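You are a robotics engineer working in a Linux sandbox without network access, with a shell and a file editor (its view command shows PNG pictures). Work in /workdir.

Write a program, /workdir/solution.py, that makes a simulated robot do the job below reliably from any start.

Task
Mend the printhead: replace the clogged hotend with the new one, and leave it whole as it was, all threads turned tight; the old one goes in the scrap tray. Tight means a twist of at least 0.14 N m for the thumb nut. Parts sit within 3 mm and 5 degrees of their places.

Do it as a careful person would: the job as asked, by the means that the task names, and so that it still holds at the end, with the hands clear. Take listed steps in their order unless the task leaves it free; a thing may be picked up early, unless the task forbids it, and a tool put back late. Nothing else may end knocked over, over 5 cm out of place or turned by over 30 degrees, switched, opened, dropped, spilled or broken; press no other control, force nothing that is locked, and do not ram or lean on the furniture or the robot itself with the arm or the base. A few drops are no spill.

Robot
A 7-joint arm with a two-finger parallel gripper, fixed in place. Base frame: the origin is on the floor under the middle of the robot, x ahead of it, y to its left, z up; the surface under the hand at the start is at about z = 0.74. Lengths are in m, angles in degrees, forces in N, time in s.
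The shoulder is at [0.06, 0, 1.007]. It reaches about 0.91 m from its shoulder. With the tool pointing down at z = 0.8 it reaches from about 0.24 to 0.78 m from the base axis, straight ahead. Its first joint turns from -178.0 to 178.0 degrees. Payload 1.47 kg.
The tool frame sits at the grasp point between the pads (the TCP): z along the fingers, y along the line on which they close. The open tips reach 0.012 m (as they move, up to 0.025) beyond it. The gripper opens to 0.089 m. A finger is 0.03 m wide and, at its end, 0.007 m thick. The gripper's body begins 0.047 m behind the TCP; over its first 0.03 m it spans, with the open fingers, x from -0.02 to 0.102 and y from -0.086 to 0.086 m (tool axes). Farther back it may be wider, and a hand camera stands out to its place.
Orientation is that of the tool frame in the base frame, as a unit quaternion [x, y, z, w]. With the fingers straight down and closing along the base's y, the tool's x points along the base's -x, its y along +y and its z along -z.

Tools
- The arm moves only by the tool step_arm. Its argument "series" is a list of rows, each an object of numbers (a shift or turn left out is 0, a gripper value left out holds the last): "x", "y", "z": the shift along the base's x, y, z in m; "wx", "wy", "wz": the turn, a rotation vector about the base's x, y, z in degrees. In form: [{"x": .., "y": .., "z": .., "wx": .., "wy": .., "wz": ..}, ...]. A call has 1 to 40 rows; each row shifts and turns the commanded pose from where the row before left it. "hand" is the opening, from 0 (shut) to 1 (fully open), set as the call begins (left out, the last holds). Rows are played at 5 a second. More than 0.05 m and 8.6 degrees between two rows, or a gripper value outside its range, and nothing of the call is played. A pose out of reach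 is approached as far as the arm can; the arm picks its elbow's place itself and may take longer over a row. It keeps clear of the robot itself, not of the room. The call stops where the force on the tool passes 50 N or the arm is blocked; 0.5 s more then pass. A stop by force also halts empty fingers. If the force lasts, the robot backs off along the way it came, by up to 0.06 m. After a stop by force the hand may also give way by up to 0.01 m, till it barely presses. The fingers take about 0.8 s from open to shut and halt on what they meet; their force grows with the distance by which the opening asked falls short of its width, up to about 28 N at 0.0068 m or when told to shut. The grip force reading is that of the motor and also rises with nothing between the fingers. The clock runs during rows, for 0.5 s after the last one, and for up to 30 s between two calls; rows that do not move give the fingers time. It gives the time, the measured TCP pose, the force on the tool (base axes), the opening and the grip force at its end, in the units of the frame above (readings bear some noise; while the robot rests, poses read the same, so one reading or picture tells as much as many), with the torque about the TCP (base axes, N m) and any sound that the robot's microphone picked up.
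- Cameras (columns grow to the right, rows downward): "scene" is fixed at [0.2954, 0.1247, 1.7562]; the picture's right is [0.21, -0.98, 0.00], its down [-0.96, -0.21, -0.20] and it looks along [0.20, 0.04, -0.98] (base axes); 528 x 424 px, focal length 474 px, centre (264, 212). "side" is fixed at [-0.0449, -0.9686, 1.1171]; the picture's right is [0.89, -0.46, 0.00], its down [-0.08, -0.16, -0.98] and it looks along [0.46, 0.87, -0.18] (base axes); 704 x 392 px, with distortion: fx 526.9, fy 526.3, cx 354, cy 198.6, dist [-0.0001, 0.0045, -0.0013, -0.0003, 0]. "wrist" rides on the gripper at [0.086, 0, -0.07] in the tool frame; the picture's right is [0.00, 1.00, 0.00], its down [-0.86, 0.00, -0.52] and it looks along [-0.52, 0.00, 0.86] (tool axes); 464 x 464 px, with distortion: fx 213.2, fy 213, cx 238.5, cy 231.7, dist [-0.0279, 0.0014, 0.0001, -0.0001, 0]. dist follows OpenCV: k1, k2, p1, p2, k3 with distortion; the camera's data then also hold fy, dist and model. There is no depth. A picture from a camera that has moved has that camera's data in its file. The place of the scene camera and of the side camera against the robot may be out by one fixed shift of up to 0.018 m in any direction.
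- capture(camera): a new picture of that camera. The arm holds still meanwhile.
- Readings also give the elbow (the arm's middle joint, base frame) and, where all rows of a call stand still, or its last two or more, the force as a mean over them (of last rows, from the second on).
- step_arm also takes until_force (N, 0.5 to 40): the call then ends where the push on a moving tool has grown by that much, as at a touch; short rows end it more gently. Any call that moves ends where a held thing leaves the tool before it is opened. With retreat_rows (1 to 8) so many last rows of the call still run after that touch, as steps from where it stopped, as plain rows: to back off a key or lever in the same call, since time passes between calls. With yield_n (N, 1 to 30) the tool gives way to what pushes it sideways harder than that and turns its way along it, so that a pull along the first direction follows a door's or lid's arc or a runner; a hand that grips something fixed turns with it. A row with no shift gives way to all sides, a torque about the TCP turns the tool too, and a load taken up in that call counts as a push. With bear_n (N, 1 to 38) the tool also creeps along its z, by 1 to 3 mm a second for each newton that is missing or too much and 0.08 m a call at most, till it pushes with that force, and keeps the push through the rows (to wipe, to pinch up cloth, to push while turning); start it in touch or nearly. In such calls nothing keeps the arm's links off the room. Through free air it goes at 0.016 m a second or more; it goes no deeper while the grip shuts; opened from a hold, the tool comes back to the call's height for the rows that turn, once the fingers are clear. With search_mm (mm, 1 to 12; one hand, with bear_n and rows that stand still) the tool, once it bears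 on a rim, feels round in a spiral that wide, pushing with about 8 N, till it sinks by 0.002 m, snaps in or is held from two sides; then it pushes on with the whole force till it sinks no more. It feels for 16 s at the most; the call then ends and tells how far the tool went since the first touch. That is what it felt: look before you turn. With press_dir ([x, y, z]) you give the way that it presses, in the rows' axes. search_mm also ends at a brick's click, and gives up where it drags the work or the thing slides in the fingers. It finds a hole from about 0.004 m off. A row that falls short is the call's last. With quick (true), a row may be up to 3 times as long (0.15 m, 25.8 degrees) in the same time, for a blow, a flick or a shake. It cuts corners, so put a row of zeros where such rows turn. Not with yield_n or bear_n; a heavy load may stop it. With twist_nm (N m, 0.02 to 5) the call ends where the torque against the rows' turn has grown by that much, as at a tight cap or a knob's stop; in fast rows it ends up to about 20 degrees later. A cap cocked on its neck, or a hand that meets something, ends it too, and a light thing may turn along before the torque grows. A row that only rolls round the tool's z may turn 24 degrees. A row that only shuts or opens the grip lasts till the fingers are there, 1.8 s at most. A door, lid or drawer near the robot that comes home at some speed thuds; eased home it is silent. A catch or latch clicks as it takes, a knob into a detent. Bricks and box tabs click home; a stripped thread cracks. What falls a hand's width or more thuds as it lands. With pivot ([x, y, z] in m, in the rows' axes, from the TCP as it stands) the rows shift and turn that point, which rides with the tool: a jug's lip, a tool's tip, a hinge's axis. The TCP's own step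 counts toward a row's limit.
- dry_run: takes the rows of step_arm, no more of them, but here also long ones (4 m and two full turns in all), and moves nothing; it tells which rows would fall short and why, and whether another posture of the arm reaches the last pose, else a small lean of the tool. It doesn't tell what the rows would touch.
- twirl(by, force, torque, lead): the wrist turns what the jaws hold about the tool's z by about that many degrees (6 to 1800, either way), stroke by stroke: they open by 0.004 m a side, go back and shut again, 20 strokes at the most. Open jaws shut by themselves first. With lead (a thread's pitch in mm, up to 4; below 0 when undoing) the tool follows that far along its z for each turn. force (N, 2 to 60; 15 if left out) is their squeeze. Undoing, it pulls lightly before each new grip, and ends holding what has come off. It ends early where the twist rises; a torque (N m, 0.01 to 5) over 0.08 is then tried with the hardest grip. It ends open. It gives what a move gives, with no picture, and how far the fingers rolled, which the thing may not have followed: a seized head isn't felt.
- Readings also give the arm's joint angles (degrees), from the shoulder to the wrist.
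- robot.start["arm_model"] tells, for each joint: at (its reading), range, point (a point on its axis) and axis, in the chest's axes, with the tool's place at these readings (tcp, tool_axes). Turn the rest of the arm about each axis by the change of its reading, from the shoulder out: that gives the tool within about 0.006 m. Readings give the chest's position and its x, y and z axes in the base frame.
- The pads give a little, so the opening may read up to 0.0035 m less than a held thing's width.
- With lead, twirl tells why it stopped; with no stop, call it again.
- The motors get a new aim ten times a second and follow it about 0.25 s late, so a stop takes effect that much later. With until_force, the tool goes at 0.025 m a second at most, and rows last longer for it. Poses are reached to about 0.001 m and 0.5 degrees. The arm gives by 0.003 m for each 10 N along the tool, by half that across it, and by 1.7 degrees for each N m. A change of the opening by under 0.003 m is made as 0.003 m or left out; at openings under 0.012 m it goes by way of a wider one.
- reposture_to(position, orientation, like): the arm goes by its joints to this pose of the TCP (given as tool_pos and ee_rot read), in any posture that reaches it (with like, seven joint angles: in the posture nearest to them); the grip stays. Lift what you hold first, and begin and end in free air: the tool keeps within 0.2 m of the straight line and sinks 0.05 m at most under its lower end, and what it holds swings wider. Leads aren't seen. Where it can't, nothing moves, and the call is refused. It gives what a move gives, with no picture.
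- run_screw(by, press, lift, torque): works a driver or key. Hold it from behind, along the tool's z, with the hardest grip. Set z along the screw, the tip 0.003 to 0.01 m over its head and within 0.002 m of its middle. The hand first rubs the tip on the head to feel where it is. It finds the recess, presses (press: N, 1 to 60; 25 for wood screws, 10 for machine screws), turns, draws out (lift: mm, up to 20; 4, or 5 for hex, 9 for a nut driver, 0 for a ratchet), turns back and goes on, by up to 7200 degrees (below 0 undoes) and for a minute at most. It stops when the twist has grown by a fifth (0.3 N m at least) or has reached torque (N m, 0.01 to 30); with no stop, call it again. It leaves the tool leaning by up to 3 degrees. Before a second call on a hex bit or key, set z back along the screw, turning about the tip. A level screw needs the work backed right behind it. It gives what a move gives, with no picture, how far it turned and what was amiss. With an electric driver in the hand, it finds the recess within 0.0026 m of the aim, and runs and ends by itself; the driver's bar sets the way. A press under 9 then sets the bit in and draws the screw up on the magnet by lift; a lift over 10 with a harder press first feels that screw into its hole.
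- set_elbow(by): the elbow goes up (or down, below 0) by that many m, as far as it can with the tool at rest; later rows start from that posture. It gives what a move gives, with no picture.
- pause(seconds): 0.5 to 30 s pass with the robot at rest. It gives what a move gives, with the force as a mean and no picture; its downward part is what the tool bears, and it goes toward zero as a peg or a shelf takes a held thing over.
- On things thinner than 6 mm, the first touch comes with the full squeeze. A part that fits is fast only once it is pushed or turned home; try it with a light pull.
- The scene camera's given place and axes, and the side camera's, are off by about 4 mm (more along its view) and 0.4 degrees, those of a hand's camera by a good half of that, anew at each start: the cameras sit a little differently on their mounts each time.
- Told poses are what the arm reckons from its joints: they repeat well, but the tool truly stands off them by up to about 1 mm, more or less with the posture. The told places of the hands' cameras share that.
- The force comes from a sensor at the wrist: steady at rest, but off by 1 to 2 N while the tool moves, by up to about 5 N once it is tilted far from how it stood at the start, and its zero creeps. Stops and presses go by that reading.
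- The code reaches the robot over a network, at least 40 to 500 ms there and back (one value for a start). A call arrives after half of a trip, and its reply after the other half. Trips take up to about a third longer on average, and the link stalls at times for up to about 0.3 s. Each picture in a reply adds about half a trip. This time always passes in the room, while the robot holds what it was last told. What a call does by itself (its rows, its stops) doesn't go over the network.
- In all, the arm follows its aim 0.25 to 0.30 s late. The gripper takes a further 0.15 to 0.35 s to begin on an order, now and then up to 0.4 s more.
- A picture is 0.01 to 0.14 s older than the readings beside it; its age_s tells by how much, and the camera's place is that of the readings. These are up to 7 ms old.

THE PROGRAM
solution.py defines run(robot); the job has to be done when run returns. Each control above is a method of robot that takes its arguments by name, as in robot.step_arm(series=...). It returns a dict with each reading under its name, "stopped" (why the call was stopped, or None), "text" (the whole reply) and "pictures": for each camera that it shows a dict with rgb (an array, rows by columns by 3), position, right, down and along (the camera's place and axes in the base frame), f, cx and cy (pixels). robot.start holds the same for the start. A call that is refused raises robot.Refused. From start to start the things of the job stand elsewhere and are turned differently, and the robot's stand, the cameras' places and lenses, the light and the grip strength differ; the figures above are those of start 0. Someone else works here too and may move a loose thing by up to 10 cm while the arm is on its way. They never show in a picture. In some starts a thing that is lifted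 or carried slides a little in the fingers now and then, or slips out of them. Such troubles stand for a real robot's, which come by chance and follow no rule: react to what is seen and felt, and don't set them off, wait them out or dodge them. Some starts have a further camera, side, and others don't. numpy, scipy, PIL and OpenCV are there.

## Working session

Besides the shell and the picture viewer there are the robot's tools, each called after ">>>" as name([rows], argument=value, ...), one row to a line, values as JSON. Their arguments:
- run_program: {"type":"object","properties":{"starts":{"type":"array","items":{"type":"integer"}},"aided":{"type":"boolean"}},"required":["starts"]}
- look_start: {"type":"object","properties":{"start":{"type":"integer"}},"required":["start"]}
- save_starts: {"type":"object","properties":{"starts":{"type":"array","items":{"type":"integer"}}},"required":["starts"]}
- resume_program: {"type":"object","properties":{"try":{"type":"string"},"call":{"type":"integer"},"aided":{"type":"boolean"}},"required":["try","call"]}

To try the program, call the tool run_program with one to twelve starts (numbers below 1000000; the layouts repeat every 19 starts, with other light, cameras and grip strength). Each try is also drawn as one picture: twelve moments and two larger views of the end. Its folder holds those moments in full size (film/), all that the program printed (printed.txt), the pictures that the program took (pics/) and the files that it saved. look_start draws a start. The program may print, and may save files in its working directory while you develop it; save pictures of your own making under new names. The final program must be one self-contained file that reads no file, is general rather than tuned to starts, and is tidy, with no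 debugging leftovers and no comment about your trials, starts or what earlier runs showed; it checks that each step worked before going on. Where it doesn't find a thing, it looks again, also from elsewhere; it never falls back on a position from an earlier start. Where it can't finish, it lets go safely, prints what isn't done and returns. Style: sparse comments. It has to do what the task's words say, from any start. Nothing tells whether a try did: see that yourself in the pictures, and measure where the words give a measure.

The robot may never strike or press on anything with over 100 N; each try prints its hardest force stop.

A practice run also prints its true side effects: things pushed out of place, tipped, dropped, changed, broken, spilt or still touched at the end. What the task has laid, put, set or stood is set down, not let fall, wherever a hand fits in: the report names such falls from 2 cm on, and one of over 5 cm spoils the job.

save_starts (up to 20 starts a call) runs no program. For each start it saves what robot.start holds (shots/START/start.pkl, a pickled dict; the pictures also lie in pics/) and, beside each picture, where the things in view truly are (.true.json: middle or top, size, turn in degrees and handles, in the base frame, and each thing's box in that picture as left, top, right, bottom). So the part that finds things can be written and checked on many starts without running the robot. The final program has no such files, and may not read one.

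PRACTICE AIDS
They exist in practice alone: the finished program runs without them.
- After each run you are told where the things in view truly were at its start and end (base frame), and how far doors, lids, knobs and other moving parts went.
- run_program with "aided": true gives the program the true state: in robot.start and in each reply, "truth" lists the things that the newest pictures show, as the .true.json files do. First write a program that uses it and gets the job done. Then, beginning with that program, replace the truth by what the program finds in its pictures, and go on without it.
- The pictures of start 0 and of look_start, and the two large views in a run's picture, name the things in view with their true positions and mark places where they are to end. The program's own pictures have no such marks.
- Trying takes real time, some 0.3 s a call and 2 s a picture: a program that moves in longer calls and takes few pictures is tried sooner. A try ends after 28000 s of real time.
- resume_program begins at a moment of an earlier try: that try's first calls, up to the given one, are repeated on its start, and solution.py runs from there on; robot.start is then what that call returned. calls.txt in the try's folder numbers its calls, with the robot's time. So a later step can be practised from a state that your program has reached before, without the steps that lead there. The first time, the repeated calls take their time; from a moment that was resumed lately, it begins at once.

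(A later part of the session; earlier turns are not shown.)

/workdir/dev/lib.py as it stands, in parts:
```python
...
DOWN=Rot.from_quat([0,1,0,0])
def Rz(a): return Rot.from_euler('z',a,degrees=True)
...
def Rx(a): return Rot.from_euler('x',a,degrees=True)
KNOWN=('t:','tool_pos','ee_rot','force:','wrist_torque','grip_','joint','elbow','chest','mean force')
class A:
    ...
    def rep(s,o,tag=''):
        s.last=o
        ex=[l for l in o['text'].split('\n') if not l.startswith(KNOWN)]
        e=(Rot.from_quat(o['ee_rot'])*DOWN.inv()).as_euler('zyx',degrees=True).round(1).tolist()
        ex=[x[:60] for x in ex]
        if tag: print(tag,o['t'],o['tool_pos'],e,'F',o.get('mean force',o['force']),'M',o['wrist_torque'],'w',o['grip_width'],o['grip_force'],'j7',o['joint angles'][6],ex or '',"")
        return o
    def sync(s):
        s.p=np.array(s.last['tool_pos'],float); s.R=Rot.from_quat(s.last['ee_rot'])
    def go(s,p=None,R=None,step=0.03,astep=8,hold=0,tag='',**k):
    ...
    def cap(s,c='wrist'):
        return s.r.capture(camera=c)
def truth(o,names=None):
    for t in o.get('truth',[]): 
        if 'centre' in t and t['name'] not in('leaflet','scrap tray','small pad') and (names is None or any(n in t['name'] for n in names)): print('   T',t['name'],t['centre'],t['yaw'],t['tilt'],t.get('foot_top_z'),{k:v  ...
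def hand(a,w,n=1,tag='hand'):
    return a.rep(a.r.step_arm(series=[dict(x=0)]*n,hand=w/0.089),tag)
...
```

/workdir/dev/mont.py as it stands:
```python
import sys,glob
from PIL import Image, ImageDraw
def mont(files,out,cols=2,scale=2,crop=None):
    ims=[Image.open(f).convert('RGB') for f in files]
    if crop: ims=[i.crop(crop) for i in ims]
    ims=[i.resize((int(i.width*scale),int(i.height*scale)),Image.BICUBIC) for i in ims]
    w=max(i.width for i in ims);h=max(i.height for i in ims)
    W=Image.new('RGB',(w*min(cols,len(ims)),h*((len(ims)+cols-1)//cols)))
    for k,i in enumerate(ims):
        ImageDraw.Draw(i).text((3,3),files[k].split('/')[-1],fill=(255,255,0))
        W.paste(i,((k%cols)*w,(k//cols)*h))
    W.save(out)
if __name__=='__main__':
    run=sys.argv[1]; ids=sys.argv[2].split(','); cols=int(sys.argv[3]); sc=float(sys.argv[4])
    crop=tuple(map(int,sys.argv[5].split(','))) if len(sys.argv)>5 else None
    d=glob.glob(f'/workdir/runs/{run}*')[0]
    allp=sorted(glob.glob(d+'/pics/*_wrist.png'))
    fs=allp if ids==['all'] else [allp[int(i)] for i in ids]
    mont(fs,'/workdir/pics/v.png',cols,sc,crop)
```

>>> resume_program(try="010_start0", call=239, aided=true)

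```text
start 0: the program ran to its end; ended at 701 s after 44 calls; force stops 0; side effects: none; picture: runs/011_start0/film.png
truly, at the start (base frame, m): new hotend middle [0.481, 0.26, 0.748], turned 40.0 degrees; head cover middle [0.59, 0.126, 0.792], turned -90.0 degrees; clogged hotend middle [0.59, 0.115, 0.778], turned -90.0 degrees; scrap tray top [0.62, -0.15, 0.744], turned 90.0 degrees; scrap tray middle [0.62, -0.15, 0.751], turned -90.0 degrees; leaflet middle [0.789, 0.255, 0.873], turned -87.0 degrees; small pad middle [0.58, 0.39, 0.742], turned -90.0 degrees
truly, at the end (base frame, m): new hotend middle [0.59, 0.115, 0.778], turned -90.0 degrees; clamp bar middle [0.59, 0.126, 0.79], turned -91.0 degrees; thumb nut middle [0.616, 0.126, 0.801], turned -137.0 degrees; head cover middle [0.59, 0.126, 0.792], turned -90.0 degrees; clogged hotend middle [0.62, -0.149, 0.752], turned -90.0 degrees; scrap tray top [0.62, -0.15, 0.744], turned 90.0 degrees; leaflet middle [0.789, 0.255, 0.873], turned -87.0 degrees; small pad middle [0.58, 0.39, 0.742], turned -90.0 degrees; scrap tray middle [0.62, -0.15, 0.751], turned -90.0 degrees
.01, -0.02] w 0.0461 27.1 j7 7.5  
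at 673.5 [0.5903, 0.1255, 0.8709] [179.8, -0.2, 0.1] F [-0.2, 0.0, -0.9] M [0.0, -0.02, -0.01] w 0.0461 27.8 j7 14.6  
   T head cover [0.59, 0.126, 0.843] -90.0 0 [0.821, 0.865] 
at 674.8 [0.5894, 0.1245, 0.8411] [179.8, -0.2, 0.1] F [-0.2, -0.1, -0.8] M [0.02, -0.01, -0.01] w 0.0461 28.0 j7 14.7  
   T head cover [0.589, 0.125, 0.813] -90.0 0 [0.791, 0.835] 
touch 680.1 [0.5901, 0.1256, 0.8207] [179.9, -0.2, 0.2] F [-0.2, 0.7, -0.4] M [0.06, 0.02, 0.01] w 0.0461 28.2 j7 14.8 ['stopped in row 23: the force on the tool changed by as much '] 
   T head cover [0.59, 0.126, 0.793] -90.0 0 [0.771, 0.815] 
push 681.5 [0.5901, 0.1254, 0.8207] [-180.0, -0.3, 0.3] F [-1.18, 1.67, 1.78] M [0.11, 0.07, 0.05] w 0.0461 27.8 j7 14.5  
push 682.8 [0.5901, 0.1255, 0.8206] [-180.0, -0.2, 0.2] F [-1.73, 1.21, 3.88] M [0.08, 0.12, 0.08] w 0.0461 27.6 j7 14.6  
push 684.0 [0.5902, 0.1255, 0.8206] [-180.0, -0.2, 0.2] F [-2.62, 0.89, 5.8] M [0.06, 0.16, 0.07] w 0.0461 28.1 j7 14.7  
push 685.2 [0.5902, 0.1255, 0.8205] [-180.0, -0.2, 0.2] F [-3.4, 0.72, 7.57] M [0.04, 0.2, 0.08] w 0.0461 27.6 j7 14.7  
push 686.5 [0.5902, 0.1255, 0.8205] [-180.0, -0.1, 0.2] F [-4.34, 0.44, 9.47] M [0.04, 0.2, 0.06] w 0.0461 28.3 j7 14.7  
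push 687.7 [0.5903, 0.1255, 0.8205] [-180.0, -0.1, 0.2] F [-5.17, 0.26, 11.14] M [0.07, 0.3, 0.07] w 0.0461 28.2 j7 14.7  
push 689.0 [0.5902, 0.1255, 0.8205] [-180.0, -0.2, 0.2] F [-4.4, 0.41, 12.13] M [0.04, 0.25, 0.07] w 0.0461 28.0 j7 14.6  
push 690.2 [0.5903, 0.1255, 0.8204] [-180.0, -0.1, 0.2] F [-6.84, -0.13, 14.8] M [0.0, 0.33, 0.09] w 0.0461 27.7 j7 14.7  
push 691.5 [0.5902, 0.1255, 0.8204] [-180.0, -0.2, 0.2] F [-6.2, -0.08, 15.7] M [0.05, 0.32, 0.08] w 0.0461 27.8 j7 14.6  
push 692.7 [0.5903, 0.1255, 0.8203] [-180.0, -0.3, 0.2] F [-6.77, -0.19, 17.03] M [0.01, 0.34, 0.1] w 0.0461 28.1 j7 14.6  
push 694.0 [0.5903, 0.1255, 0.8203] [-180.0, -0.3, 0.2] F [-6.97, -0.22, 17.25] M [0.04, 0.35, 0.09] w 0.0461 28.1 j7 14.6  
push 695.2 [0.5901, 0.1261, 0.8194] [-180.0, -0.5, 0.1] F [-7.84, 0.07, 17.65] M [-0.09, 0.29, 0.06] w 0.0461 28.1 j7 14.9 ['heard: snap'] 
   T head cover [0.59, 0.126, 0.792] -90.0 0 [0.77, 0.813] 
rel 696.8 [0.5901, 0.1261, 0.8194] [-180.0, -0.5, 0.1] F [-3.38, 2.05, 6.02] M [0.0, 0.06, 0.03] w 0.0461 27.5 j7 14.9  
hand 698.6 [0.5901, 0.126, 0.8194] [-180.0, -0.5, 0.1] F [-0.18, 0.38, -0.09] M [0.07, 0.01, -0.02] w 0.0652 0.0 j7 14.9  
   T head cover [0.59, 0.126, 0.792] -90.0 0 [0.77, 0.813]
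```

```bash
cd /workdir; head -20 runs/011_start0/printed.txt | cut -c1-135; python3 dev/mont.py 011 2,3,4,5 4 0.9
```

```text
hand 646.8 [0.6158, 0.126, 0.8219] [-149.0, -0.1, 0.0] F [-0.47, 0.06, -0.2] M [0.06, 0.05, -0.02] w 0.0192 27.9 j7 -14.8  
turn 648.0 [0.6158, 0.126, 0.8219] [-150.9, -0.1, 0.0] F [-0.18, 0.19, -0.11] M [-0.07, -0.04, 0.12] w 0.0196 28.2 j7 -13.0  
turn 649.2 [0.6159, 0.126, 0.8219] [-152.7, -0.1, 0.1] F [-0.21, -0.04, -0.11] M [0.14, -0.01, 0.09] w 0.0196 28.0 j7 -11.4  
turn 650.5 [0.6159, 0.126, 0.8219] [-154.5, -0.1, 0.1] F [0.03, -0.17, -0.21] M [0.07, -0.01, 0.08] w 0.0196 27.8 j7 -9.8  
turn 651.7 [0.616, 0.126, 0.8219] [-156.7, -0.1, 0.2] F [-0.12, -0.3, -0.18] M [0.02, -0.05, 0.18] w 0.0196 28.0 j7 -7.9  
turn 652.9 [0.6161, 0.126, 0.8219] [-158.7, -0.0, 0.4] F [0.13, -0.3, -0.21] M [-0.05, -0.05, 0.14] w 0.0196 28.6 j7 -6.0  
turn 654.1 [0.6161, 0.126, 0.8219] [-160.7, -0.1, 0.2] F [0.12, -0.07, -0.27] M [0.04, 0.02, 0.14] w 0.02 27.7 j7 -4.2  
turn 655.4 [0.6162, 0.126, 0.8219] [-162.5, -0.2, 0.3] F [0.18, -0.15, -0.25] M [0.01, -0.03, 0.11] w 0.02 27.6 j7 -2.5  
turn 656.6 [0.6162, 0.126, 0.8219] [-164.7, -0.2, 0.3] F [0.01, -0.25, -0.32] M [-0.06, -0.06, 0.14] w 0.02 28.1 j7 -0.5  
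turn 657.8 [0.6163, 0.1261, 0.8219] [-166.6, 0.2, 0.1] F [1.09, 0.04, -0.22] M [0.06, -0.06, 0.05] w 0.02 28.3 j7 1.4  
turn 659.3 [0.616, 0.126, 0.8219] [-168.6, 0.1, 0.1] F [-0.44, -0.32, -0.02] M [-0.06, -0.02, 0.1] w 0.02 28.5 j7 3.3  
   T thumb nut [0.616, 0.126, 0.801] -137.0 0 [0.794, 0.808] 
hand 660.9 [0.616, 0.126, 0.8219] [-168.6, 0.1, 0.1] F [-0.39, -0.14, -0.38] M [0.01, -0.02, -0.02] w 0.0349 0.0 j7 3.3  
   T head cover [0.44, 0.05, 0.761] -90.0 0 [0.74, 0.783] 
at 667.8 [0.4398, 0.0492, 0.7892] [179.8, -0.0, 0.1] F [-0.2, 0.1, -0.5] M [-0.02, -0.01, -0.02] w 0.0648 0.0 j7 7.5  
hand 669.5 [0.4397, 0.0491, 0.7892] [179.8, -0.0, 0.1] F [-0.13, -0.18, -0.23] M [0.04, 0.01, -0.02] w 0.0461 27.1 j7 7.5  
at 673.5 [0.5903, 0.1255, 0.8709] [179.8, -0.2, 0.1] F [-0.2, 0.0, -0.9] M [0.0, -0.02, -0.01] w 0.0461 27.8 j7 14.6  
   T head cover [0.59, 0.126, 0.843] -90.0 0 [0.821, 0.865] 
at 674.8 [0.5894, 0.1245, 0.8411] [179.8, -0.2, 0.1] F [-0.2, -0.1, -0.8] M [0.02, -0.01, -0.01] w 0.0461 28.0 j7 14.7  
   T head cover [0.589, 0.125, 0.813] -90.0 0 [0.791, 0.835] 
```

View /workdir/pics/v.png

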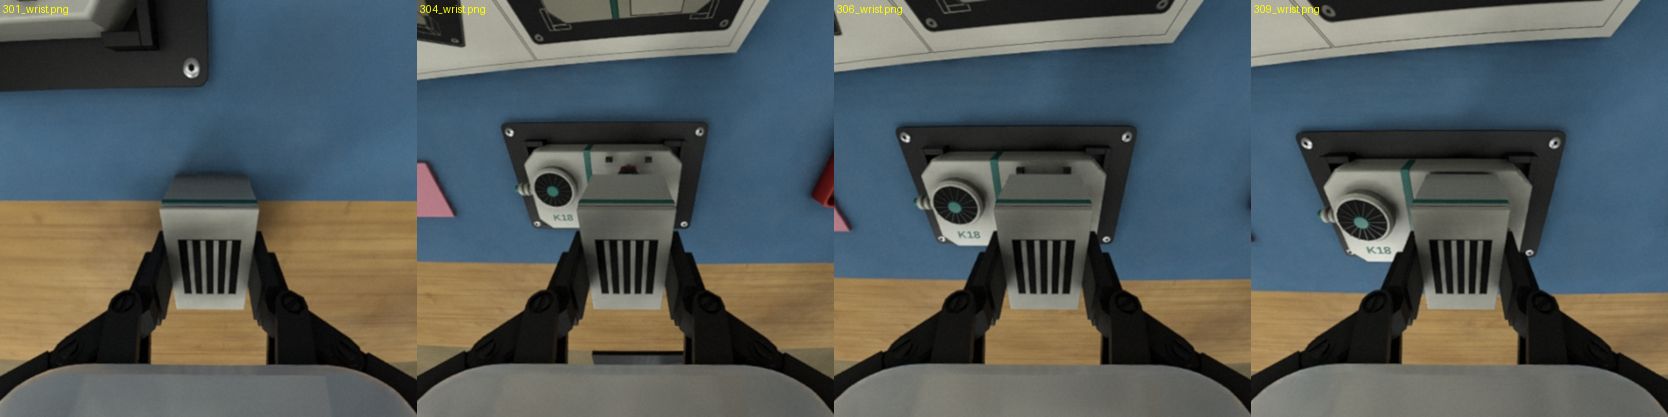

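```bash
cd /workdir; tail -6 runs/010_start0/calls.txt; cat > solution.py <<'EOF'
import sys; sys.path.insert(0,'/workdir/dev')
from lib import *
def ny(a):
    for t in a.cap()['truth']:
        if 'nut' in t['name']: return t['yaw'],t['centre'][2]
def run(robot):
    a=A(robot)
    a.go([0.616,0.126,0.8215],Rz(90)*DOWN); a.go(R=Rz(120)*DOWN); hand(a,0)
    a.go(R=Rz(-150)*a.R,astep=15,tag='pre'); print(ny(a))
    for i in range(30):
        o=a.go(R=Rz(-4)*a.R,hold=1)
        ms=[o['wrist_torque'][2]]+[robot.pause(seconds=0.5)['wrist_torque'][2] for k in range(3)]
        print(round((Rot.from_quat(o['ee_rot'])*DOWN.inv()).as_euler('zyx',degrees=True)[0],1),ms,o['grip_width'],ny(a),[l for l in o['text'].split('\n') if 'heard' in l])
    hand(a,0.035); print(ny(a))
EOF
```

```text
235 551.0 s twirl
236 551.1 s capture
237 611.4 s twirl
238 611.5 s capture
239 644.7 s twirl
240 644.8 s capture
```

>>> resume_program(try="010_start0", call=237, aided=true)

```text
start 0: the program ran to its end; ended at 753 s after 157 calls; force stops 0; side effects: none; picture: runs/012_start0/film.png
truly, at the start (base frame, m): new hotend middle [0.481, 0.26, 0.748], turned 40.0 degrees; head cover middle [0.59, 0.126, 0.792], turned -90.0 degrees; clogged hotend middle [0.59, 0.115, 0.778], turned -90.0 degrees; scrap tray top [0.62, -0.15, 0.744], turned 90.0 degrees; scrap tray middle [0.62, -0.15, 0.751], turned -90.0 degrees; leaflet middle [0.789, 0.255, 0.873], turned -87.0 degrees; small pad middle [0.58, 0.39, 0.742], turned -90.0 degrees
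truly, at the end (base frame, m): new hotend middle [0.59, 0.115, 0.778], turned -90.0 degrees; clamp bar middle [0.59, 0.127, 0.79], turned -90.0 degrees; thumb nut middle [0.616, 0.126, 0.801], turned -67.0 degrees; head cover middle [0.44, 0.05, 0.761], turned -90.0 degrees; clogged hotend middle [0.62, -0.149, 0.752], turned -90.0 degrees; scrap tray top [0.62, -0.15, 0.744], turned 90.0 degrees; leaflet middle [0.789, 0.255, 0.873], turned -87.0 degrees; small pad middle [0.58, 0.39, 0.742], turned -90.0 degrees; scrap tray middle [0.62, -0.15, 0.751], turned -90.0 degrees
hand 617.4 [0.616, 0.126, 0.8214] [120.0, -0.1, -0.2] F [0.09, -0.01, -0.34] M [0.0, -0.05, -0.03] w 0.02 28.2 j7 69.7  
pre 620.3 [0.6151, 0.1264, 0.8225] [-23.9, -0.0, 0.2] F [-2.5, -0.4, 0.8] M [0.08, -0.08, -0.03] w 0.0196 28.0 j7 175.4 ['out of reach, approached as far as the arm can: row 10 (row '] 
(-62.0, 0.801)
-23.7 [-0.03, 0.0, 0.01, 0.01] 0.0196 (-62.0, 0.801) []
-23.7 [0.02, 0.01, 0.01, 0.01] 0.0196 (-62.0, 0.801) []
-23.7 [0.01, 0.01, 0.01, 0.01] 0.0196 (-62.0, 0.801) []
-23.7 [0.02, 0.01, 0.0, 0.01] 0.0196 (-62.0, 0.801) []
-23.7 [0.01, 0.02, 0.01, -0.01] 0.0196 (-63.0, 0.801) []
-23.7 [0.01, 0.01, 0.02, -0.01] 0.0196 (-63.0, 0.801) []
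-23.7 [0.0, 0.0, 0.01, 0.01] 0.0196 (-63.0, 0.801) []
-23.7 [-0.03, 0.02, 0.01, 0.01] 0.0196 (-63.0, 0.801) []
-23.7 [0.0, 0.01, 0.01, 0.0] 0.0196 (-63.0, 0.801) []
-23.7 [0.01, 0.02, 0.02, 0.02] 0.0196 (-63.0, 0.801) []
-23.7 [0.0, 0.01, 0.01, 0.01] 0.0196 (-64.0, 0.801) []
-23.7 [0.0, 0.01, 0.01, 0.02] 0.0196 (-64.0, 0.801) []
-23.7 [0.0, 0.01, 0.01, 0.01] 0.0196 (-64.0, 0.801) []
-23.7 [0.01, -0.02, 0.02, 0.02] 0.0196 (-65.0, 0.801) []
-23.7 [0.02, 0.0, 0.02, 0.02] 0.0196 (-65.0, 0.801) []
-23.7 [0.01, 0.01, -0.01, 0.01] 0.0196 (-65.0, 0.801) []
-23.7 [0.01, -0.01, -0.02, 0.0] 0.0196 (-65.0, 0.801) []
-23.7 [0.0, 0.01, 0.01, 0.01] 0.0196 (-66.0, 0.801) []
-23.7 [0.01, 0.02, 0.02, 0.01] 0.0196 (-66.0, 0.801) []
-23.7 [0.01, -0.01, 0.01, 0.01] 0.0196 (-66.0, 0.801) []
-23.7 [0.01, 0.01, -0.02, 0.0] 0.0196 (-66.0, 0.801) []
-23.7 [0.0, 0.0, 0.01, 0.02] 0.0196 (-66.0, 0.801) []
-23.7 [0.0, 0.01, 0.01, 0.01] 0.0196 (-66.0, 0.801) []
-23.8 [-0.03, 0.0, 0.0, -0.01] 0.0196 (-67.0, 0.801) []
-23.8 [0.0, 0.01, 0.0, 0.0] 0.0196 (-67.0, 0.801) []
-23.8 [0.01, 0.0, -0.02, -0.01] 0.0196 (-67.0, 0.801) []
-23.8 [0.01, -0.02, -0.02, -0.03] 0.0196 (-67.0, 0.801) []
-23.8 [0.0, 0.0, 0.01, -0.01] 0.0196 (-67.0, 0.801) []
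-23.8 [-0.02, 0.01, 0.0, 0.02] 0.0196 (-67.0, 0.801) []
-23.8 [0.0, -0.01, 0.01, 0.01] 0.0192 (-67.0, 0.801) []
hand 752.8 [0.6154, 0.1254, 0.8213] [-23.8, 0.1, -0.1] F [0.55, 0.7, -0.22] M [0.02, 0.0, -0.02] w 0.0344 0.0 j7 175.4  
(-67.0, 0.801)
```

```bash
cd /workdir; sed -i 's/a.go(R=Rz(120)\*DOWN); hand/a.go(R=Rz(200)*DOWN); a.go(R=Rz(310)*DOWN); hand/; s/Rz(-150)/Rz(-160)/; s/range(30)/range(24)/' solution.py
```

```text
(no output)
```

>>> resume_program(try="010_start0", call=237, aided=true)

```text
start 0: the program ran to its end; ended at 737 s after 128 calls; force stops 0; side effects: none; picture: runs/013_start0/film.png
truly, at the start (base frame, m): new hotend middle [0.481, 0.26, 0.748], turned 40.0 degrees; head cover middle [0.59, 0.126, 0.792], turned -90.0 degrees; clogged hotend middle [0.59, 0.115, 0.778], turned -90.0 degrees; scrap tray top [0.62, -0.15, 0.744], turned 90.0 degrees; scrap tray middle [0.62, -0.15, 0.751], turned -90.0 degrees; leaflet middle [0.789, 0.255, 0.873], turned -87.0 degrees; small pad middle [0.58, 0.39, 0.742], turned -90.0 degrees
truly, at the end (base frame, m): new hotend middle [0.59, 0.115, 0.778], turned -90.0 degrees; clamp bar middle [0.59, 0.127, 0.79], turned -90.0 degrees; thumb nut middle [0.616, 0.126, 0.801], turned -136.0 degrees; head cover middle [0.44, 0.05, 0.761], turned -90.0 degrees; clogged hotend middle [0.62, -0.149, 0.752], turned -90.0 degrees; scrap tray top [0.62, -0.15, 0.744], turned 90.0 degrees; leaflet middle [0.789, 0.255, 0.873], turned -87.0 degrees; small pad middle [0.58, 0.39, 0.742], turned -90.0 degrees; scrap tray middle [0.62, -0.15, 0.751], turned -90.0 degrees
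hand 622.7 [0.6157, 0.1262, 0.8213] [-50.1, 0.1, -0.2] F [0.14, 0.03, -0.2] M [0.01, -0.09, -0.04] w 0.0192 27.8 j7 -105.6  
pre 625.5 [0.6158, 0.1259, 0.8209] [150.0, -0.2, -0.1] F [2.9, 0.4, 0.0] M [0.04, -0.06, -0.01] w 0.0192 27.8 j7 41.7  
(-73.0, 0.801)
145.7 [-0.04, -0.01, 0.0, -0.01] 0.0192 (-78.0, 0.801) []
141.8 [0.02, 0.01, -0.01, 0.01] 0.0192 (-82.0, 0.801) []
138.2 [-0.02, 0.01, 0.0, -0.02] 0.0192 (-85.0, 0.801) []
134.0 [0.01, -0.02, -0.01, -0.01] 0.0192 (-90.0, 0.801) []
130.4 [0.01, 0.01, -0.01, -0.01] 0.0192 (-93.0, 0.801) []
126.1 [0.03, -0.01, 0.0, -0.02] 0.0192 (-98.0, 0.801) []
122.4 [0.03, -0.07, 0.0, -0.01] 0.0192 (-102.0, 0.801) []
118.4 [0.02, -0.03, 0.02, -0.05] 0.0192 (-105.0, 0.801) []
114.3 [0.02, 0.0, -0.01, -0.03] 0.0192 (-109.0, 0.801) []
110.4 [0.05, 0.01, 0.01, -0.01] 0.0192 (-113.0, 0.801) []
106.3 [0.07, 0.04, -0.02, 0.02] 0.0192 (-117.0, 0.801) []
102.5 [0.09, 0.01, 0.03, 0.0] 0.0192 (-121.0, 0.801) []
98.5 [0.13, 0.04, 0.04, 0.04] 0.0196 (-125.0, 0.801) []
94.5 [0.11, 0.09, 0.05, 0.04] 0.0196 (-128.0, 0.801) []
90.6 [0.17, 0.05, 0.02, 0.07] 0.0196 (-131.0, 0.801) []
86.6 [0.15, 0.09, 0.07, 0.07] 0.0196 (-133.0, 0.801) []
82.6 [0.12, 0.08, 0.05, 0.06] 0.02 (-133.0, 0.801) []
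78.1 [0.12, 0.08, 0.06, 0.05] 0.02 (-134.0, 0.801) []
74.3 [0.1, 0.07, -0.03, 0.02] 0.02 (-134.0, 0.801) []
70.3 [0.04, -0.05, -0.02, -0.04] 0.02 (-134.0, 0.801) []
66.3 [0.02, -0.07, -0.04, -0.01] 0.0196 (-134.0, 0.801) []
62.4 [0.1, 0.06, 0.01, -0.02] 0.0192 (-134.0, 0.801) []
58.3 [0.15, 0.09, 0.05, 0.06] 0.0196 (-135.0, 0.801) []
54.7 [0.16, 0.13, 0.01, 0.05] 0.0196 (-135.0, 0.801) []
hand 737.0 [0.6156, 0.1255, 0.8212] [54.1, 0.1, 0.1] F [0.01, -0.16, -0.63] M [0.08, -0.01, -0.02] w 0.0349 0.0 j7 129.9  
(-136.0, 0.801)
```

```bash
cd /workdir; cat > solution.py <<'EOF'
import sys; sys.path.insert(0,'/workdir/dev')
from lib import *
def ny(a):
    for t in a.cap()['truth']:
        if 'nut' in t['name']: return t['yaw'],t['centre'][2]
def run(robot):
    a=A(robot)
    for tq in (0.17,0.2,0.24,0.3,0.6):
        o=a.rep(robot.twirl(by=300,force=28,lead=1.0,torque=tq),'twirl %s'%tq); print(ny(a),o['stopped'])
    a.sync(); a.go([0.616,0.126,0.8215]);  a.go(R=Rz(a.last['joint angles'][6]+100)*a.R,astep=8); hand(a,0)
    for tw,st in ((0.16,2),(0.2,2),(0.25,2),(0.3,2),(0.2,8),(0.3,8)):
        o=a.go(R=Rz(-36)*a.R,astep=st,twist_nm=tw,tag='tw %s'%tw); print(ny(a),o['stopped'])
    hand(a,0.035); print(ny(a))
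EOF
```

```text
(no output)
```

>>> resume_program(try="010_start0", call=237, aided=true)

```text
start 0: the program ran to its end; ended at 754 s after 27 calls; force stops 0; side effects: none; picture: runs/014_start0/film.png
truly, at the start (base frame, m): new hotend middle [0.481, 0.26, 0.748], turned 40.0 degrees; head cover middle [0.59, 0.126, 0.792], turned -90.0 degrees; clogged hotend middle [0.59, 0.115, 0.778], turned -90.0 degrees; scrap tray top [0.62, -0.15, 0.744], turned 90.0 degrees; scrap tray middle [0.62, -0.15, 0.751], turned -90.0 degrees; leaflet middle [0.789, 0.255, 0.873], turned -87.0 degrees; small pad middle [0.58, 0.39, 0.742], turned -90.0 degrees
truly, at the end (base frame, m): new hotend middle [0.59, 0.115, 0.778], turned -90.0 degrees; clamp bar middle [0.59, 0.127, 0.79], turned -90.0 degrees; thumb nut middle [0.616, 0.126, 0.801], turned -144.0 degrees; head cover middle [0.44, 0.05, 0.761], turned -90.0 degrees; clogged hotend middle [0.62, -0.149, 0.752], turned -90.0 degrees; scrap tray top [0.62, -0.15, 0.744], turned 90.0 degrees; leaflet middle [0.789, 0.255, 0.873], turned -87.0 degrees; small pad middle [0.58, 0.39, 0.742], turned -90.0 degrees; scrap tray middle [0.62, -0.15, 0.751], turned -90.0 degrees
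0.06, -0.34] M [0.03, -0.02, -0.02] w 0.0295 0.0 j7 34.8 ['fingers rolled: 1.0', 'strokes: 2', 'stopped: the twist at the wrist rose to the torque asked for'] 
(-128.0, 0.801) the twist at the wrist rose to the torque asked for
twirl 0.24 669.5 [0.6163, 0.1257, 0.8222] [149.1, 0.2, 0.3] F [-0.12, -0.12, -0.41] M [0.0, -0.02, -0.01] w 0.0295 0.1 j7 42.0 ['fingers rolled: 1.0', 'strokes: 2', 'stopped: the twist at the wrist rose to the torque asked for'] 
(-134.0, 0.801) the twist at the wrist rose to the torque asked for
twirl 0.3 702.3 [0.616, 0.1254, 0.8219] [89.2, 0.1, 0.2] F [-0.19, -0.12, -0.23] M [0.02, 0.01, -0.02] w 0.0295 0.0 j7 97.3 ['fingers rolled: 300.0', 'strokes: 5'] 
(-139.0, 0.801) None
twirl 0.6 732.2 [0.6161, 0.1259, 0.8217] [149.8, 0.4, 0.1] F [0.17, -0.07, -0.38] M [0.02, 0.0, -0.03] w 0.0295 0.0 j7 41.5 ['fingers rolled: 300.0', 'strokes: 3'] 
(-141.0, 0.801) None
hand 738.9 [0.6156, 0.1263, 0.8216] [-68.8, -0.3, -0.4] F [0.78, 0.3, -0.4] M [0.07, -0.13, -0.02] w 0.0196 28.5 j7 -88.2  
tw 0.16 739.8 [0.6155, 0.1264, 0.8216] [-69.5, -0.4, -0.3] F [0.6, 0.3, -0.4] M [0.04, 0.02, -0.12] w 0.0196 27.5 j7 -87.6 ['stopped in row 2: the torque grew by the amount asked; the c'] 
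(-141.0, 0.801) stopped in row 2: the torque grew by the amount asked; the commanded pose is now the measured one
tw 0.2 741.0 [0.6156, 0.1264, 0.8216] [-69.6, -0.4, -0.4] F [0.5, 0.1, -0.4] M [0.05, 0.02, -0.05] w 0.0196 27.7 j7 -87.3 ['stopped in row 2: the torque grew by the amount asked; the c'] 
(-141.0, 0.801) stopped in row 2: the torque grew by the amount asked; the commanded pose is now the measured one
tw 0.25 742.2 [0.6156, 0.1265, 0.8216] [-71.0, -0.2, -0.5] F [-0.5, -0.3, -0.2] M [0.07, -0.01, -0.06] w 0.0196 27.8 j7 -86.1 ['stopped in row 3: the torque grew by the amount asked; the c'] 
(-141.0, 0.801) stopped in row 3: the torque grew by the amount asked; the commanded pose is now the measured one
tw 0.3 748.6 [0.6159, 0.1268, 0.8216] [-106.4, -0.2, -0.4] F [2.2, 0.4, -0.3] M [0.02, -0.07, 0.19] w 0.02 27.6 j7 -53.5  
(-143.0, 0.801) None
tw 0.2 750.5 [0.6157, 0.1259, 0.8215] [-142.9, 0.4, -0.4] F [0.2, -1.9, 0.1] M [0.02, -0.03, 0.12] w 0.02 27.8 j7 -20.2  
(-143.0, 0.801) None
tw 0.3 752.7 [0.6159, 0.1261, 0.8213] [-178.6, 0.3, -0.5] F [0.6, -2.1, 0.3] M [-0.08, -0.02, 0.09] w 0.02 28.1 j7 12.8  
(-144.0, 0.801) None
hand 754.1 [0.6158, 0.1271, 0.8213] [-178.6, 0.5, 0.1] F [0.11, -0.74, -0.3] M [0.01, 0.0, -0.02] w 0.0349 0.0 j7 12.4  
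(-144.0, 0.801)
```

```bash
cd /workdir; head -8 runs/014_start0/printed.txt | cut -c1-235
```

```text
twirl 0.17 644.9 [0.6158, 0.1258, 0.8223] [161.8, 0.2, 0.8] F [-0.12, -0.2, -0.37] M [0.01, 0.0, -0.03] w 0.0295 0.0 j7 29.9 ['fingers rolled: 183.0', 'strokes: 4', 'stopped: the twist at the wrist rose to the torque asked for'] 
(-123.0, 0.801) the twist at the wrist rose to the torque asked for
twirl 0.2 656.9 [0.6162, 0.1258, 0.8223] [156.9, 0.3, 0.4] F [-0.2, -0.06, -0.34] M [0.03, -0.02, -0.02] w 0.0295 0.0 j7 34.8 ['fingers rolled: 1.0', 'strokes: 2', 'stopped: the twist at the wrist rose to the torque asked for'] 
(-128.0, 0.801) the twist at the wrist rose to the torque asked for
twirl 0.24 669.5 [0.6163, 0.1257, 0.8222] [149.1, 0.2, 0.3] F [-0.12, -0.12, -0.41] M [0.0, -0.02, -0.01] w 0.0295 0.1 j7 42.0 ['fingers rolled: 1.0', 'strokes: 2', 'stopped: the twist at the wrist rose to the torque asked for'] 
(-134.0, 0.801) the twist at the wrist rose to the torque asked for
twirl 0.3 702.3 [0.616, 0.1254, 0.8219] [89.2, 0.1, 0.2] F [-0.19, -0.12, -0.23] M [0.02, 0.01, -0.02] w 0.0295 0.0 j7 97.3 ['fingers rolled: 300.0', 'strokes: 5'] 
(-139.0, 0.801) None
```

```bash
cd /workdir; awk '$2>447 && $2<452' runs/010_start0/calls.txt | tr '\n' ';'; cat > solution.py <<'EOF'
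import sys; sys.path.insert(0,'/workdir/dev')
from lib import *
def run(robot):
    a=A(robot)
    R=Rz(180)*DOWN
    a.p=np.array([0.59,0.126,0.83]); a.R=R
    for hold in (0,3):
        e=[]
        for i in range(10):
            o=a.go([0.59,0.126,0.83+0.004*((i+1)%2)],hold=hold); e.append(np.array(o['tool_pos'])-a.p)
        print('noise',hold,np.mean(e,0).round(5),np.std(e,0).round(5))
    def back():
        a.sync(); a.go(a.p+[0,0,0.832-a.p[2]],step=0.006); a.sync()
    for d in ((1,0),(1.5,0),(0,1),(0,1.5),(2,0),(0,2.5)):
        p=np.array([0.59+d[0]/1e3,0.126+d[1]/1e3,0.83])
        a.go(p,R); 
        o=a.go(p-[0,0,0.02],step=0.002,until_force=3); print(d,'plain',o['tool_pos'])
        if o['tool_pos'][2]>0.815:
            o=a.rep(robot.step_arm(series=[dict(x=0)]*10,bear_n=4,yield_n=1),'   bear')
        if o['tool_pos'][2]>0.815:
            o=a.rep(robot.step_arm(series=[dict(x=0)]*3,bear_n=6,search_mm=3),'   search'); print(o['text'].split('chest axes')[1].split('\n',1)[1])
        back()
    truth(a.cap(),['bar'])
EOF
```

```text
200 448.1 s step_arm;201 448.9 s step_arm;202 449.0 s capture;203 449.9 s step_arm;204 450.8 s step_arm;205 451.6 s step_arm;206 451.7 s capture;
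```

>>> resume_program(try="010_start0", call=201, aided=true)

```text
start 0: the program ran to its end; ended at 551 s after 50 calls; force stops 0; side effects: ph bar is still touched; picture: runs/015_start0/film.png
truly, at the start (base frame, m): new hotend middle [0.481, 0.26, 0.748], turned 40.0 degrees; head cover middle [0.59, 0.126, 0.792], turned -90.0 degrees; clogged hotend middle [0.59, 0.115, 0.778], turned -90.0 degrees; scrap tray top [0.62, -0.15, 0.744], turned 90.0 degrees; scrap tray middle [0.62, -0.15, 0.751], turned -90.0 degrees; leaflet middle [0.789, 0.255, 0.873], turned -87.0 degrees; small pad middle [0.58, 0.39, 0.742], turned -90.0 degrees
truly, at the end (base frame, m): new hotend middle [0.59, 0.115, 0.778], turned -90.0 degrees; clamp bar middle [0.59, 0.127, 0.809], turned -90.0 degrees; thumb nut middle [0.439, 0.161, 0.747], turned -95.0 degrees; head cover middle [0.44, 0.05, 0.761], turned -90.0 degrees; clogged hotend middle [0.62, -0.149, 0.752], turned -90.0 degrees; scrap tray top [0.62, -0.15, 0.744], turned 90.0 degrees; leaflet middle [0.789, 0.255, 0.873], turned -87.0 degrees; small pad middle [0.58, 0.39, 0.742], turned -90.0 degrees; scrap tray middle [0.62, -0.15, 0.751], turned -90.0 degrees
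M [-0.02, -0.02, -0.01] w 0.014 27.9 j7 17.0 ['stopped in row 3: the force on the tool changed by as much a'] 
(0, 1) plain [0.5902, 0.1268, 0.828]
   bear 506.1 [0.5899, 0.1264, 0.8133] [179.9, -0.1, -0.0] F [-0.39, -0.47, 0.16] M [0.0, -0.04, -0.01] w 0.014 27.9 j7 17.1  
stop 509.7 [0.5908, 0.1269, 0.8282] [179.9, -0.1, -0.0] F [-0.8, -0.6, 0.5] M [0.01, -0.06, -0.03] w 0.014 28.1 j7 17.0 ['stopped in row 3: the force on the tool changed by as much a'] 
(0, 1.5) plain [0.5908, 0.1269, 0.8282]
   bear 512.4 [0.5894, 0.1266, 0.8208] [179.9, -0.1, -0.0] F [-0.76, -0.89, 1.48] M [-0.03, -0.02, 0.01] w 0.014 28.2 j7 17.0  
   search 524.0 [0.5894, 0.1264, 0.8133] [179.9, 0.2, 0.5] F [1.25, -0.68, 5.14] M [-0.02, 0.01, 0.03] w 0.014 27.8 j7 16.4 ['the tool went since the first touch: [-0.0003, -0.0002, 0.0]', 'stopped in row 3: it sank and bears again, or is held from t'] 
stopped in row 3: it sank and bears again, or is held from two sides; the commanded pose is now the measured one
stop 527.5 [0.5926, 0.1265, 0.8292] [179.9, 0.1, 0.1] F [-0.5, -0.1, 0.3] M [-0.01, -0.05, -0.02] w 0.014 27.9 j7 16.7 ['stopped in row 3: the force on the tool changed by as much a'] 
(2, 0) plain [0.5926, 0.1265, 0.8292]
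   bear 530.2 [0.5926, 0.1265, 0.8288] [179.9, -0.9, 0.1] F [-0.41, -0.25, 3.37] M [0.02, -0.09, -0.01] w 0.014 28.2 j7 16.9  
   search 538.0 [0.5898, 0.1265, 0.8132] [-180.0, 0.7, -0.1] F [-0.07, -0.44, 4.38] M [-0.02, -0.03, -0.02] w 0.014 28.0 j7 16.8 ['the tool went since the first touch: [-0.003, 0.0, -0.0154]', 'stopped in row 3: it sank and bears again, or is held from t'] 
stopped in row 3: it sank and bears again, or is held from two sides; the commanded pose is now the measured one
stop 541.6 [0.5908, 0.1281, 0.8291] [-180.0, 0.2, -0.0] F [0.0, -0.2, 0.1] M [0.01, -0.01, -0.01] w 0.014 27.7 j7 16.8 ['stopped in row 3: the force on the tool changed by as much a'] 
(0, 2.5) plain [0.5908, 0.1281, 0.8291]
   bear 544.3 [0.5912, 0.1283, 0.8288] [-179.9, -0.3, 0.0] F [-0.67, -0.29, 3.39] M [-0.02, -0.15, -0.02] w 0.014 27.3 j7 16.9  
   search 549.4 [0.5897, 0.1262, 0.8135] [180.0, 0.7, 0.2] F [-0.41, -0.15, 3.88] M [0.04, -0.01, -0.01] w 0.014 27.7 j7 16.5 ['the tool went since the first touch: [-0.0015, -0.0018, -0.0', 'stopped in row 3: it sank and bears again, or is held from t'] 
stopped in row 3: it sank and bears again, or is held from two sides; the commanded pose is now the measured one
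   T clamp bar [0.59, 0.127, 0.809] -90.0 0 [0.805, 0.813]
```

```bash
cd /workdir; grep -v ^stop runs/015_start0/printed.txt | head -8 | cut -c1-140; python3 - <<'EOF'
from PIL import Image
import glob
fs=['runs/007_start0/pics/193_wrist.png','runs/008_start0/pics/187_wrist.png','runs/006_start0/pics/142_wrist.png','runs/003_start0/pics/034_wrist.png']
cr=[(110,100,370,230),(110,90,370,220),(130,130,390,290),(170,210,300,320)]
W=Image.new('RGB',(1560,1000))
W.paste(Image.open(fs[0]).crop(cr[0]).resize((780,390),Image.LANCZOS),(0,0))
W.paste(Image.open(fs[1]).crop(cr[1]).resize((780,390),Image.LANCZOS),(780,0))
W.paste(Image.open(fs[2]).crop((110,110,370,290)).resize((780,540),Image.LANCZOS),(0,400))
W.paste(Image.open(fs[3]).crop(cr[3]).resize((650,550),Image.LANCZOS),(780,400))
W.save('pics/v.png')
EOF
```

```text
noise 0 [-1.9e-04  6.0e-05  6.9e-04] [0.00025 0.00015 0.00015]
noise 3 [-0.00014 -0.0001   0.00079] [0.00014 0.00013 0.0002 ]
(1, 0) plain [0.591, 0.126, 0.8284]
   bear 476.4 [0.5894, 0.1256, 0.8171] [179.7, -0.2, 0.2] F [-0.89, -0.17, 0.92] M [0.03, -0.05, -0.01] w 0.014 27.6 j7 17.2  
   search 487.2 [0.5894, 0.1261, 0.8134] [180.0, 0.2, 0.3] F [0.87, -0.19, 5.43] M [0.01, -0.02, 0.0] w 0.014 27.5 j7 16.7 ['the tool went s
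(1.5, 0) plain [0.5926, 0.1255, 0.8293]
   bear 494.2 [0.593, 0.1256, 0.8291] [180.0, -0.3, -0.1] F [-0.73, -0.26, 3.67] M [0.03, -0.13, -0.02] w 0.014 28.4 j7 16.9  
   search 499.9 [0.59, 0.1265, 0.8135] [179.9, 0.9, -0.2] F [-0.34, -0.76, 4.08] M [-0.03, -0.06, 0.0] w 0.014 28.2 j7 17.1 ['the tool went 
```

View /workdir/pics/v.png

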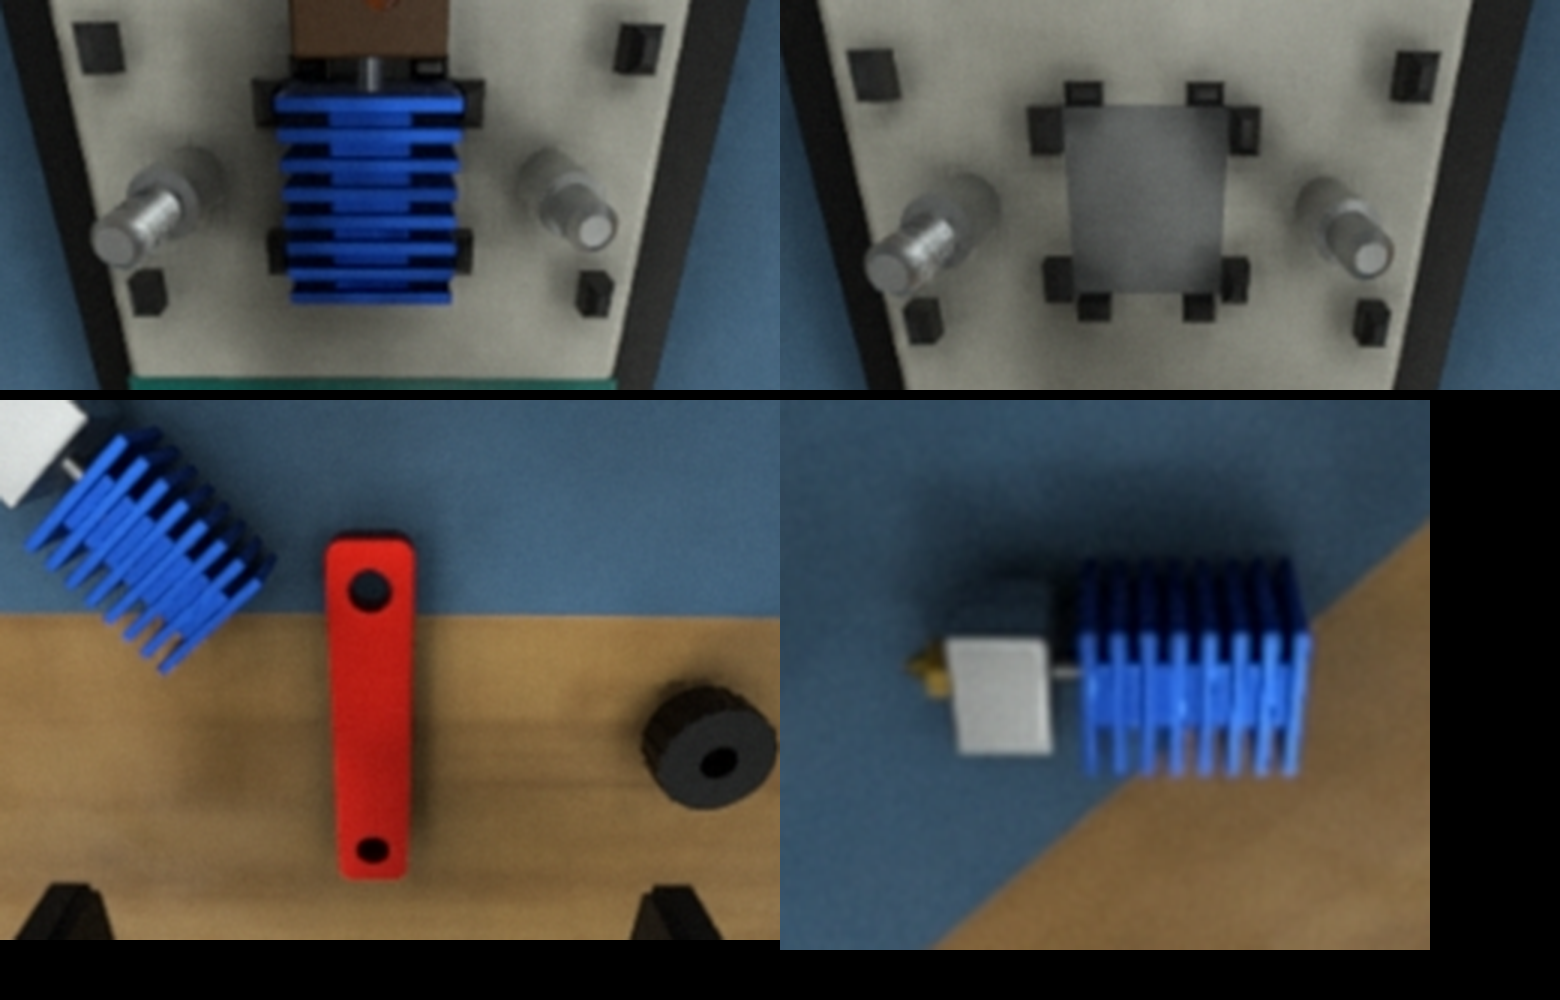

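```bash
cd /workdir; cat > dev/vis0.py <<'EOF'
import numpy as np, cv2, json, glob
from PIL import Image
def load(f):
    j=json.load(open(f.replace('.png','.json'))); j['rgb']=np.array(Image.open(f).convert('RGB'))
    for k in('position','right','down','along'): j[k]=np.array(j[k])
    return j
def proj(c,P):
    d=P-c['position']; z=d@c['along']; x=d@c['right']/z; y=d@c['down']/z
    k=c.get('dist',[0]*5); r2=x*x+y*y; s=1+k[0]*r2+k[1]*r2**2+k[4]*r2**3
    xd=x*s+2*k[2]*x*y+k[3]*(r2+2*x*x); yd=y*s+k[2]*(r2+2*y*y)+2*k[3]*x*y
    return np.stack([c['f']*xd+c['cx'],c.get('fy',c['f'])*yd+c['cy']],-1)
def ortho(c,O,ur,vr,z,res):
    u=np.arange(ur[0],ur[1],res); v=np.arange(vr[1],vr[0],-res); U,V=np.meshgrid(u,v)
    P=np.stack([O[0]+V,O[1]-U,np.full_like(U,z)],-1); q=proj(c,P).astype(np.float32)
    im=cv2.remap(c['rgb'],q[...,0],q[...,1],cv2.INTER_CUBIC)
    im=(255*(im/255.)**0.7).astype(np.uint8)
    for a in np.arange(np.ceil(ur[0]*100),ur[1]*100):
        for b in np.arange(np.ceil(vr[0]*100),vr[1]*100):
            cv2.circle(im,(int(round((a/100-ur[0])/res)),int(round((vr[1]-b/100)/res))),1 if (a%5 or b%5) else 3,(255,0,255) if a or b else (255,255,0),-1)
    return im
EOF
ls runs/008_start0/pics/*.png | tr '\n' ' '; python3 - <<'EOF'
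import sys; sys.path.insert(0,'/workdir/dev')
from vis0 import *
O=(0.59,0.126)
a=ortho(load('runs/008_start0/pics/191_wrist.png'),O,(-0.13,0.09),(-0.07,0.07),0.770,0.00025)
b=ortho(load('runs/003_start0/pics/021_wrist.png'),O,(-0.13,0.09),(-0.07,0.07),0.744,0.00025)
c=ortho(load('runs/008_start0/pics/199_wrist.png'),O,(-0.13,0.09),(-0.07,0.07),0.770,0.00025)
d=ortho(load('runs/003_start0/pics/021_wrist.png'),O,(-0.13,0.09),(-0.07,0.07),0.8135,0.00025)
Image.fromarray(np.vstack([np.hstack([a,b]),np.hstack([c,d])])).save('pics/v.png')
EOF
```

```text
runs/008_start0/pics/162_wrist.png runs/008_start0/pics/164_wrist.png runs/008_start0/pics/166_wrist.png runs/008_start0/pics/171_wrist.png runs/008_start0/pics/177_wrist.png runs/008_start0/pics/180_wrist.png runs/008_start0/pics/183_wrist.png runs/008_start0/pics/185_wrist.png runs/008_start0/pics/187_wrist.png runs/008_start0/pics/191_wrist.png runs/008_start0/pics/193_wrist.png runs/008_start0/pics/195_wrist.png runs/008_start0/pics/197_wrist.png runs/008_start0/pics/199_wrist.png 
```

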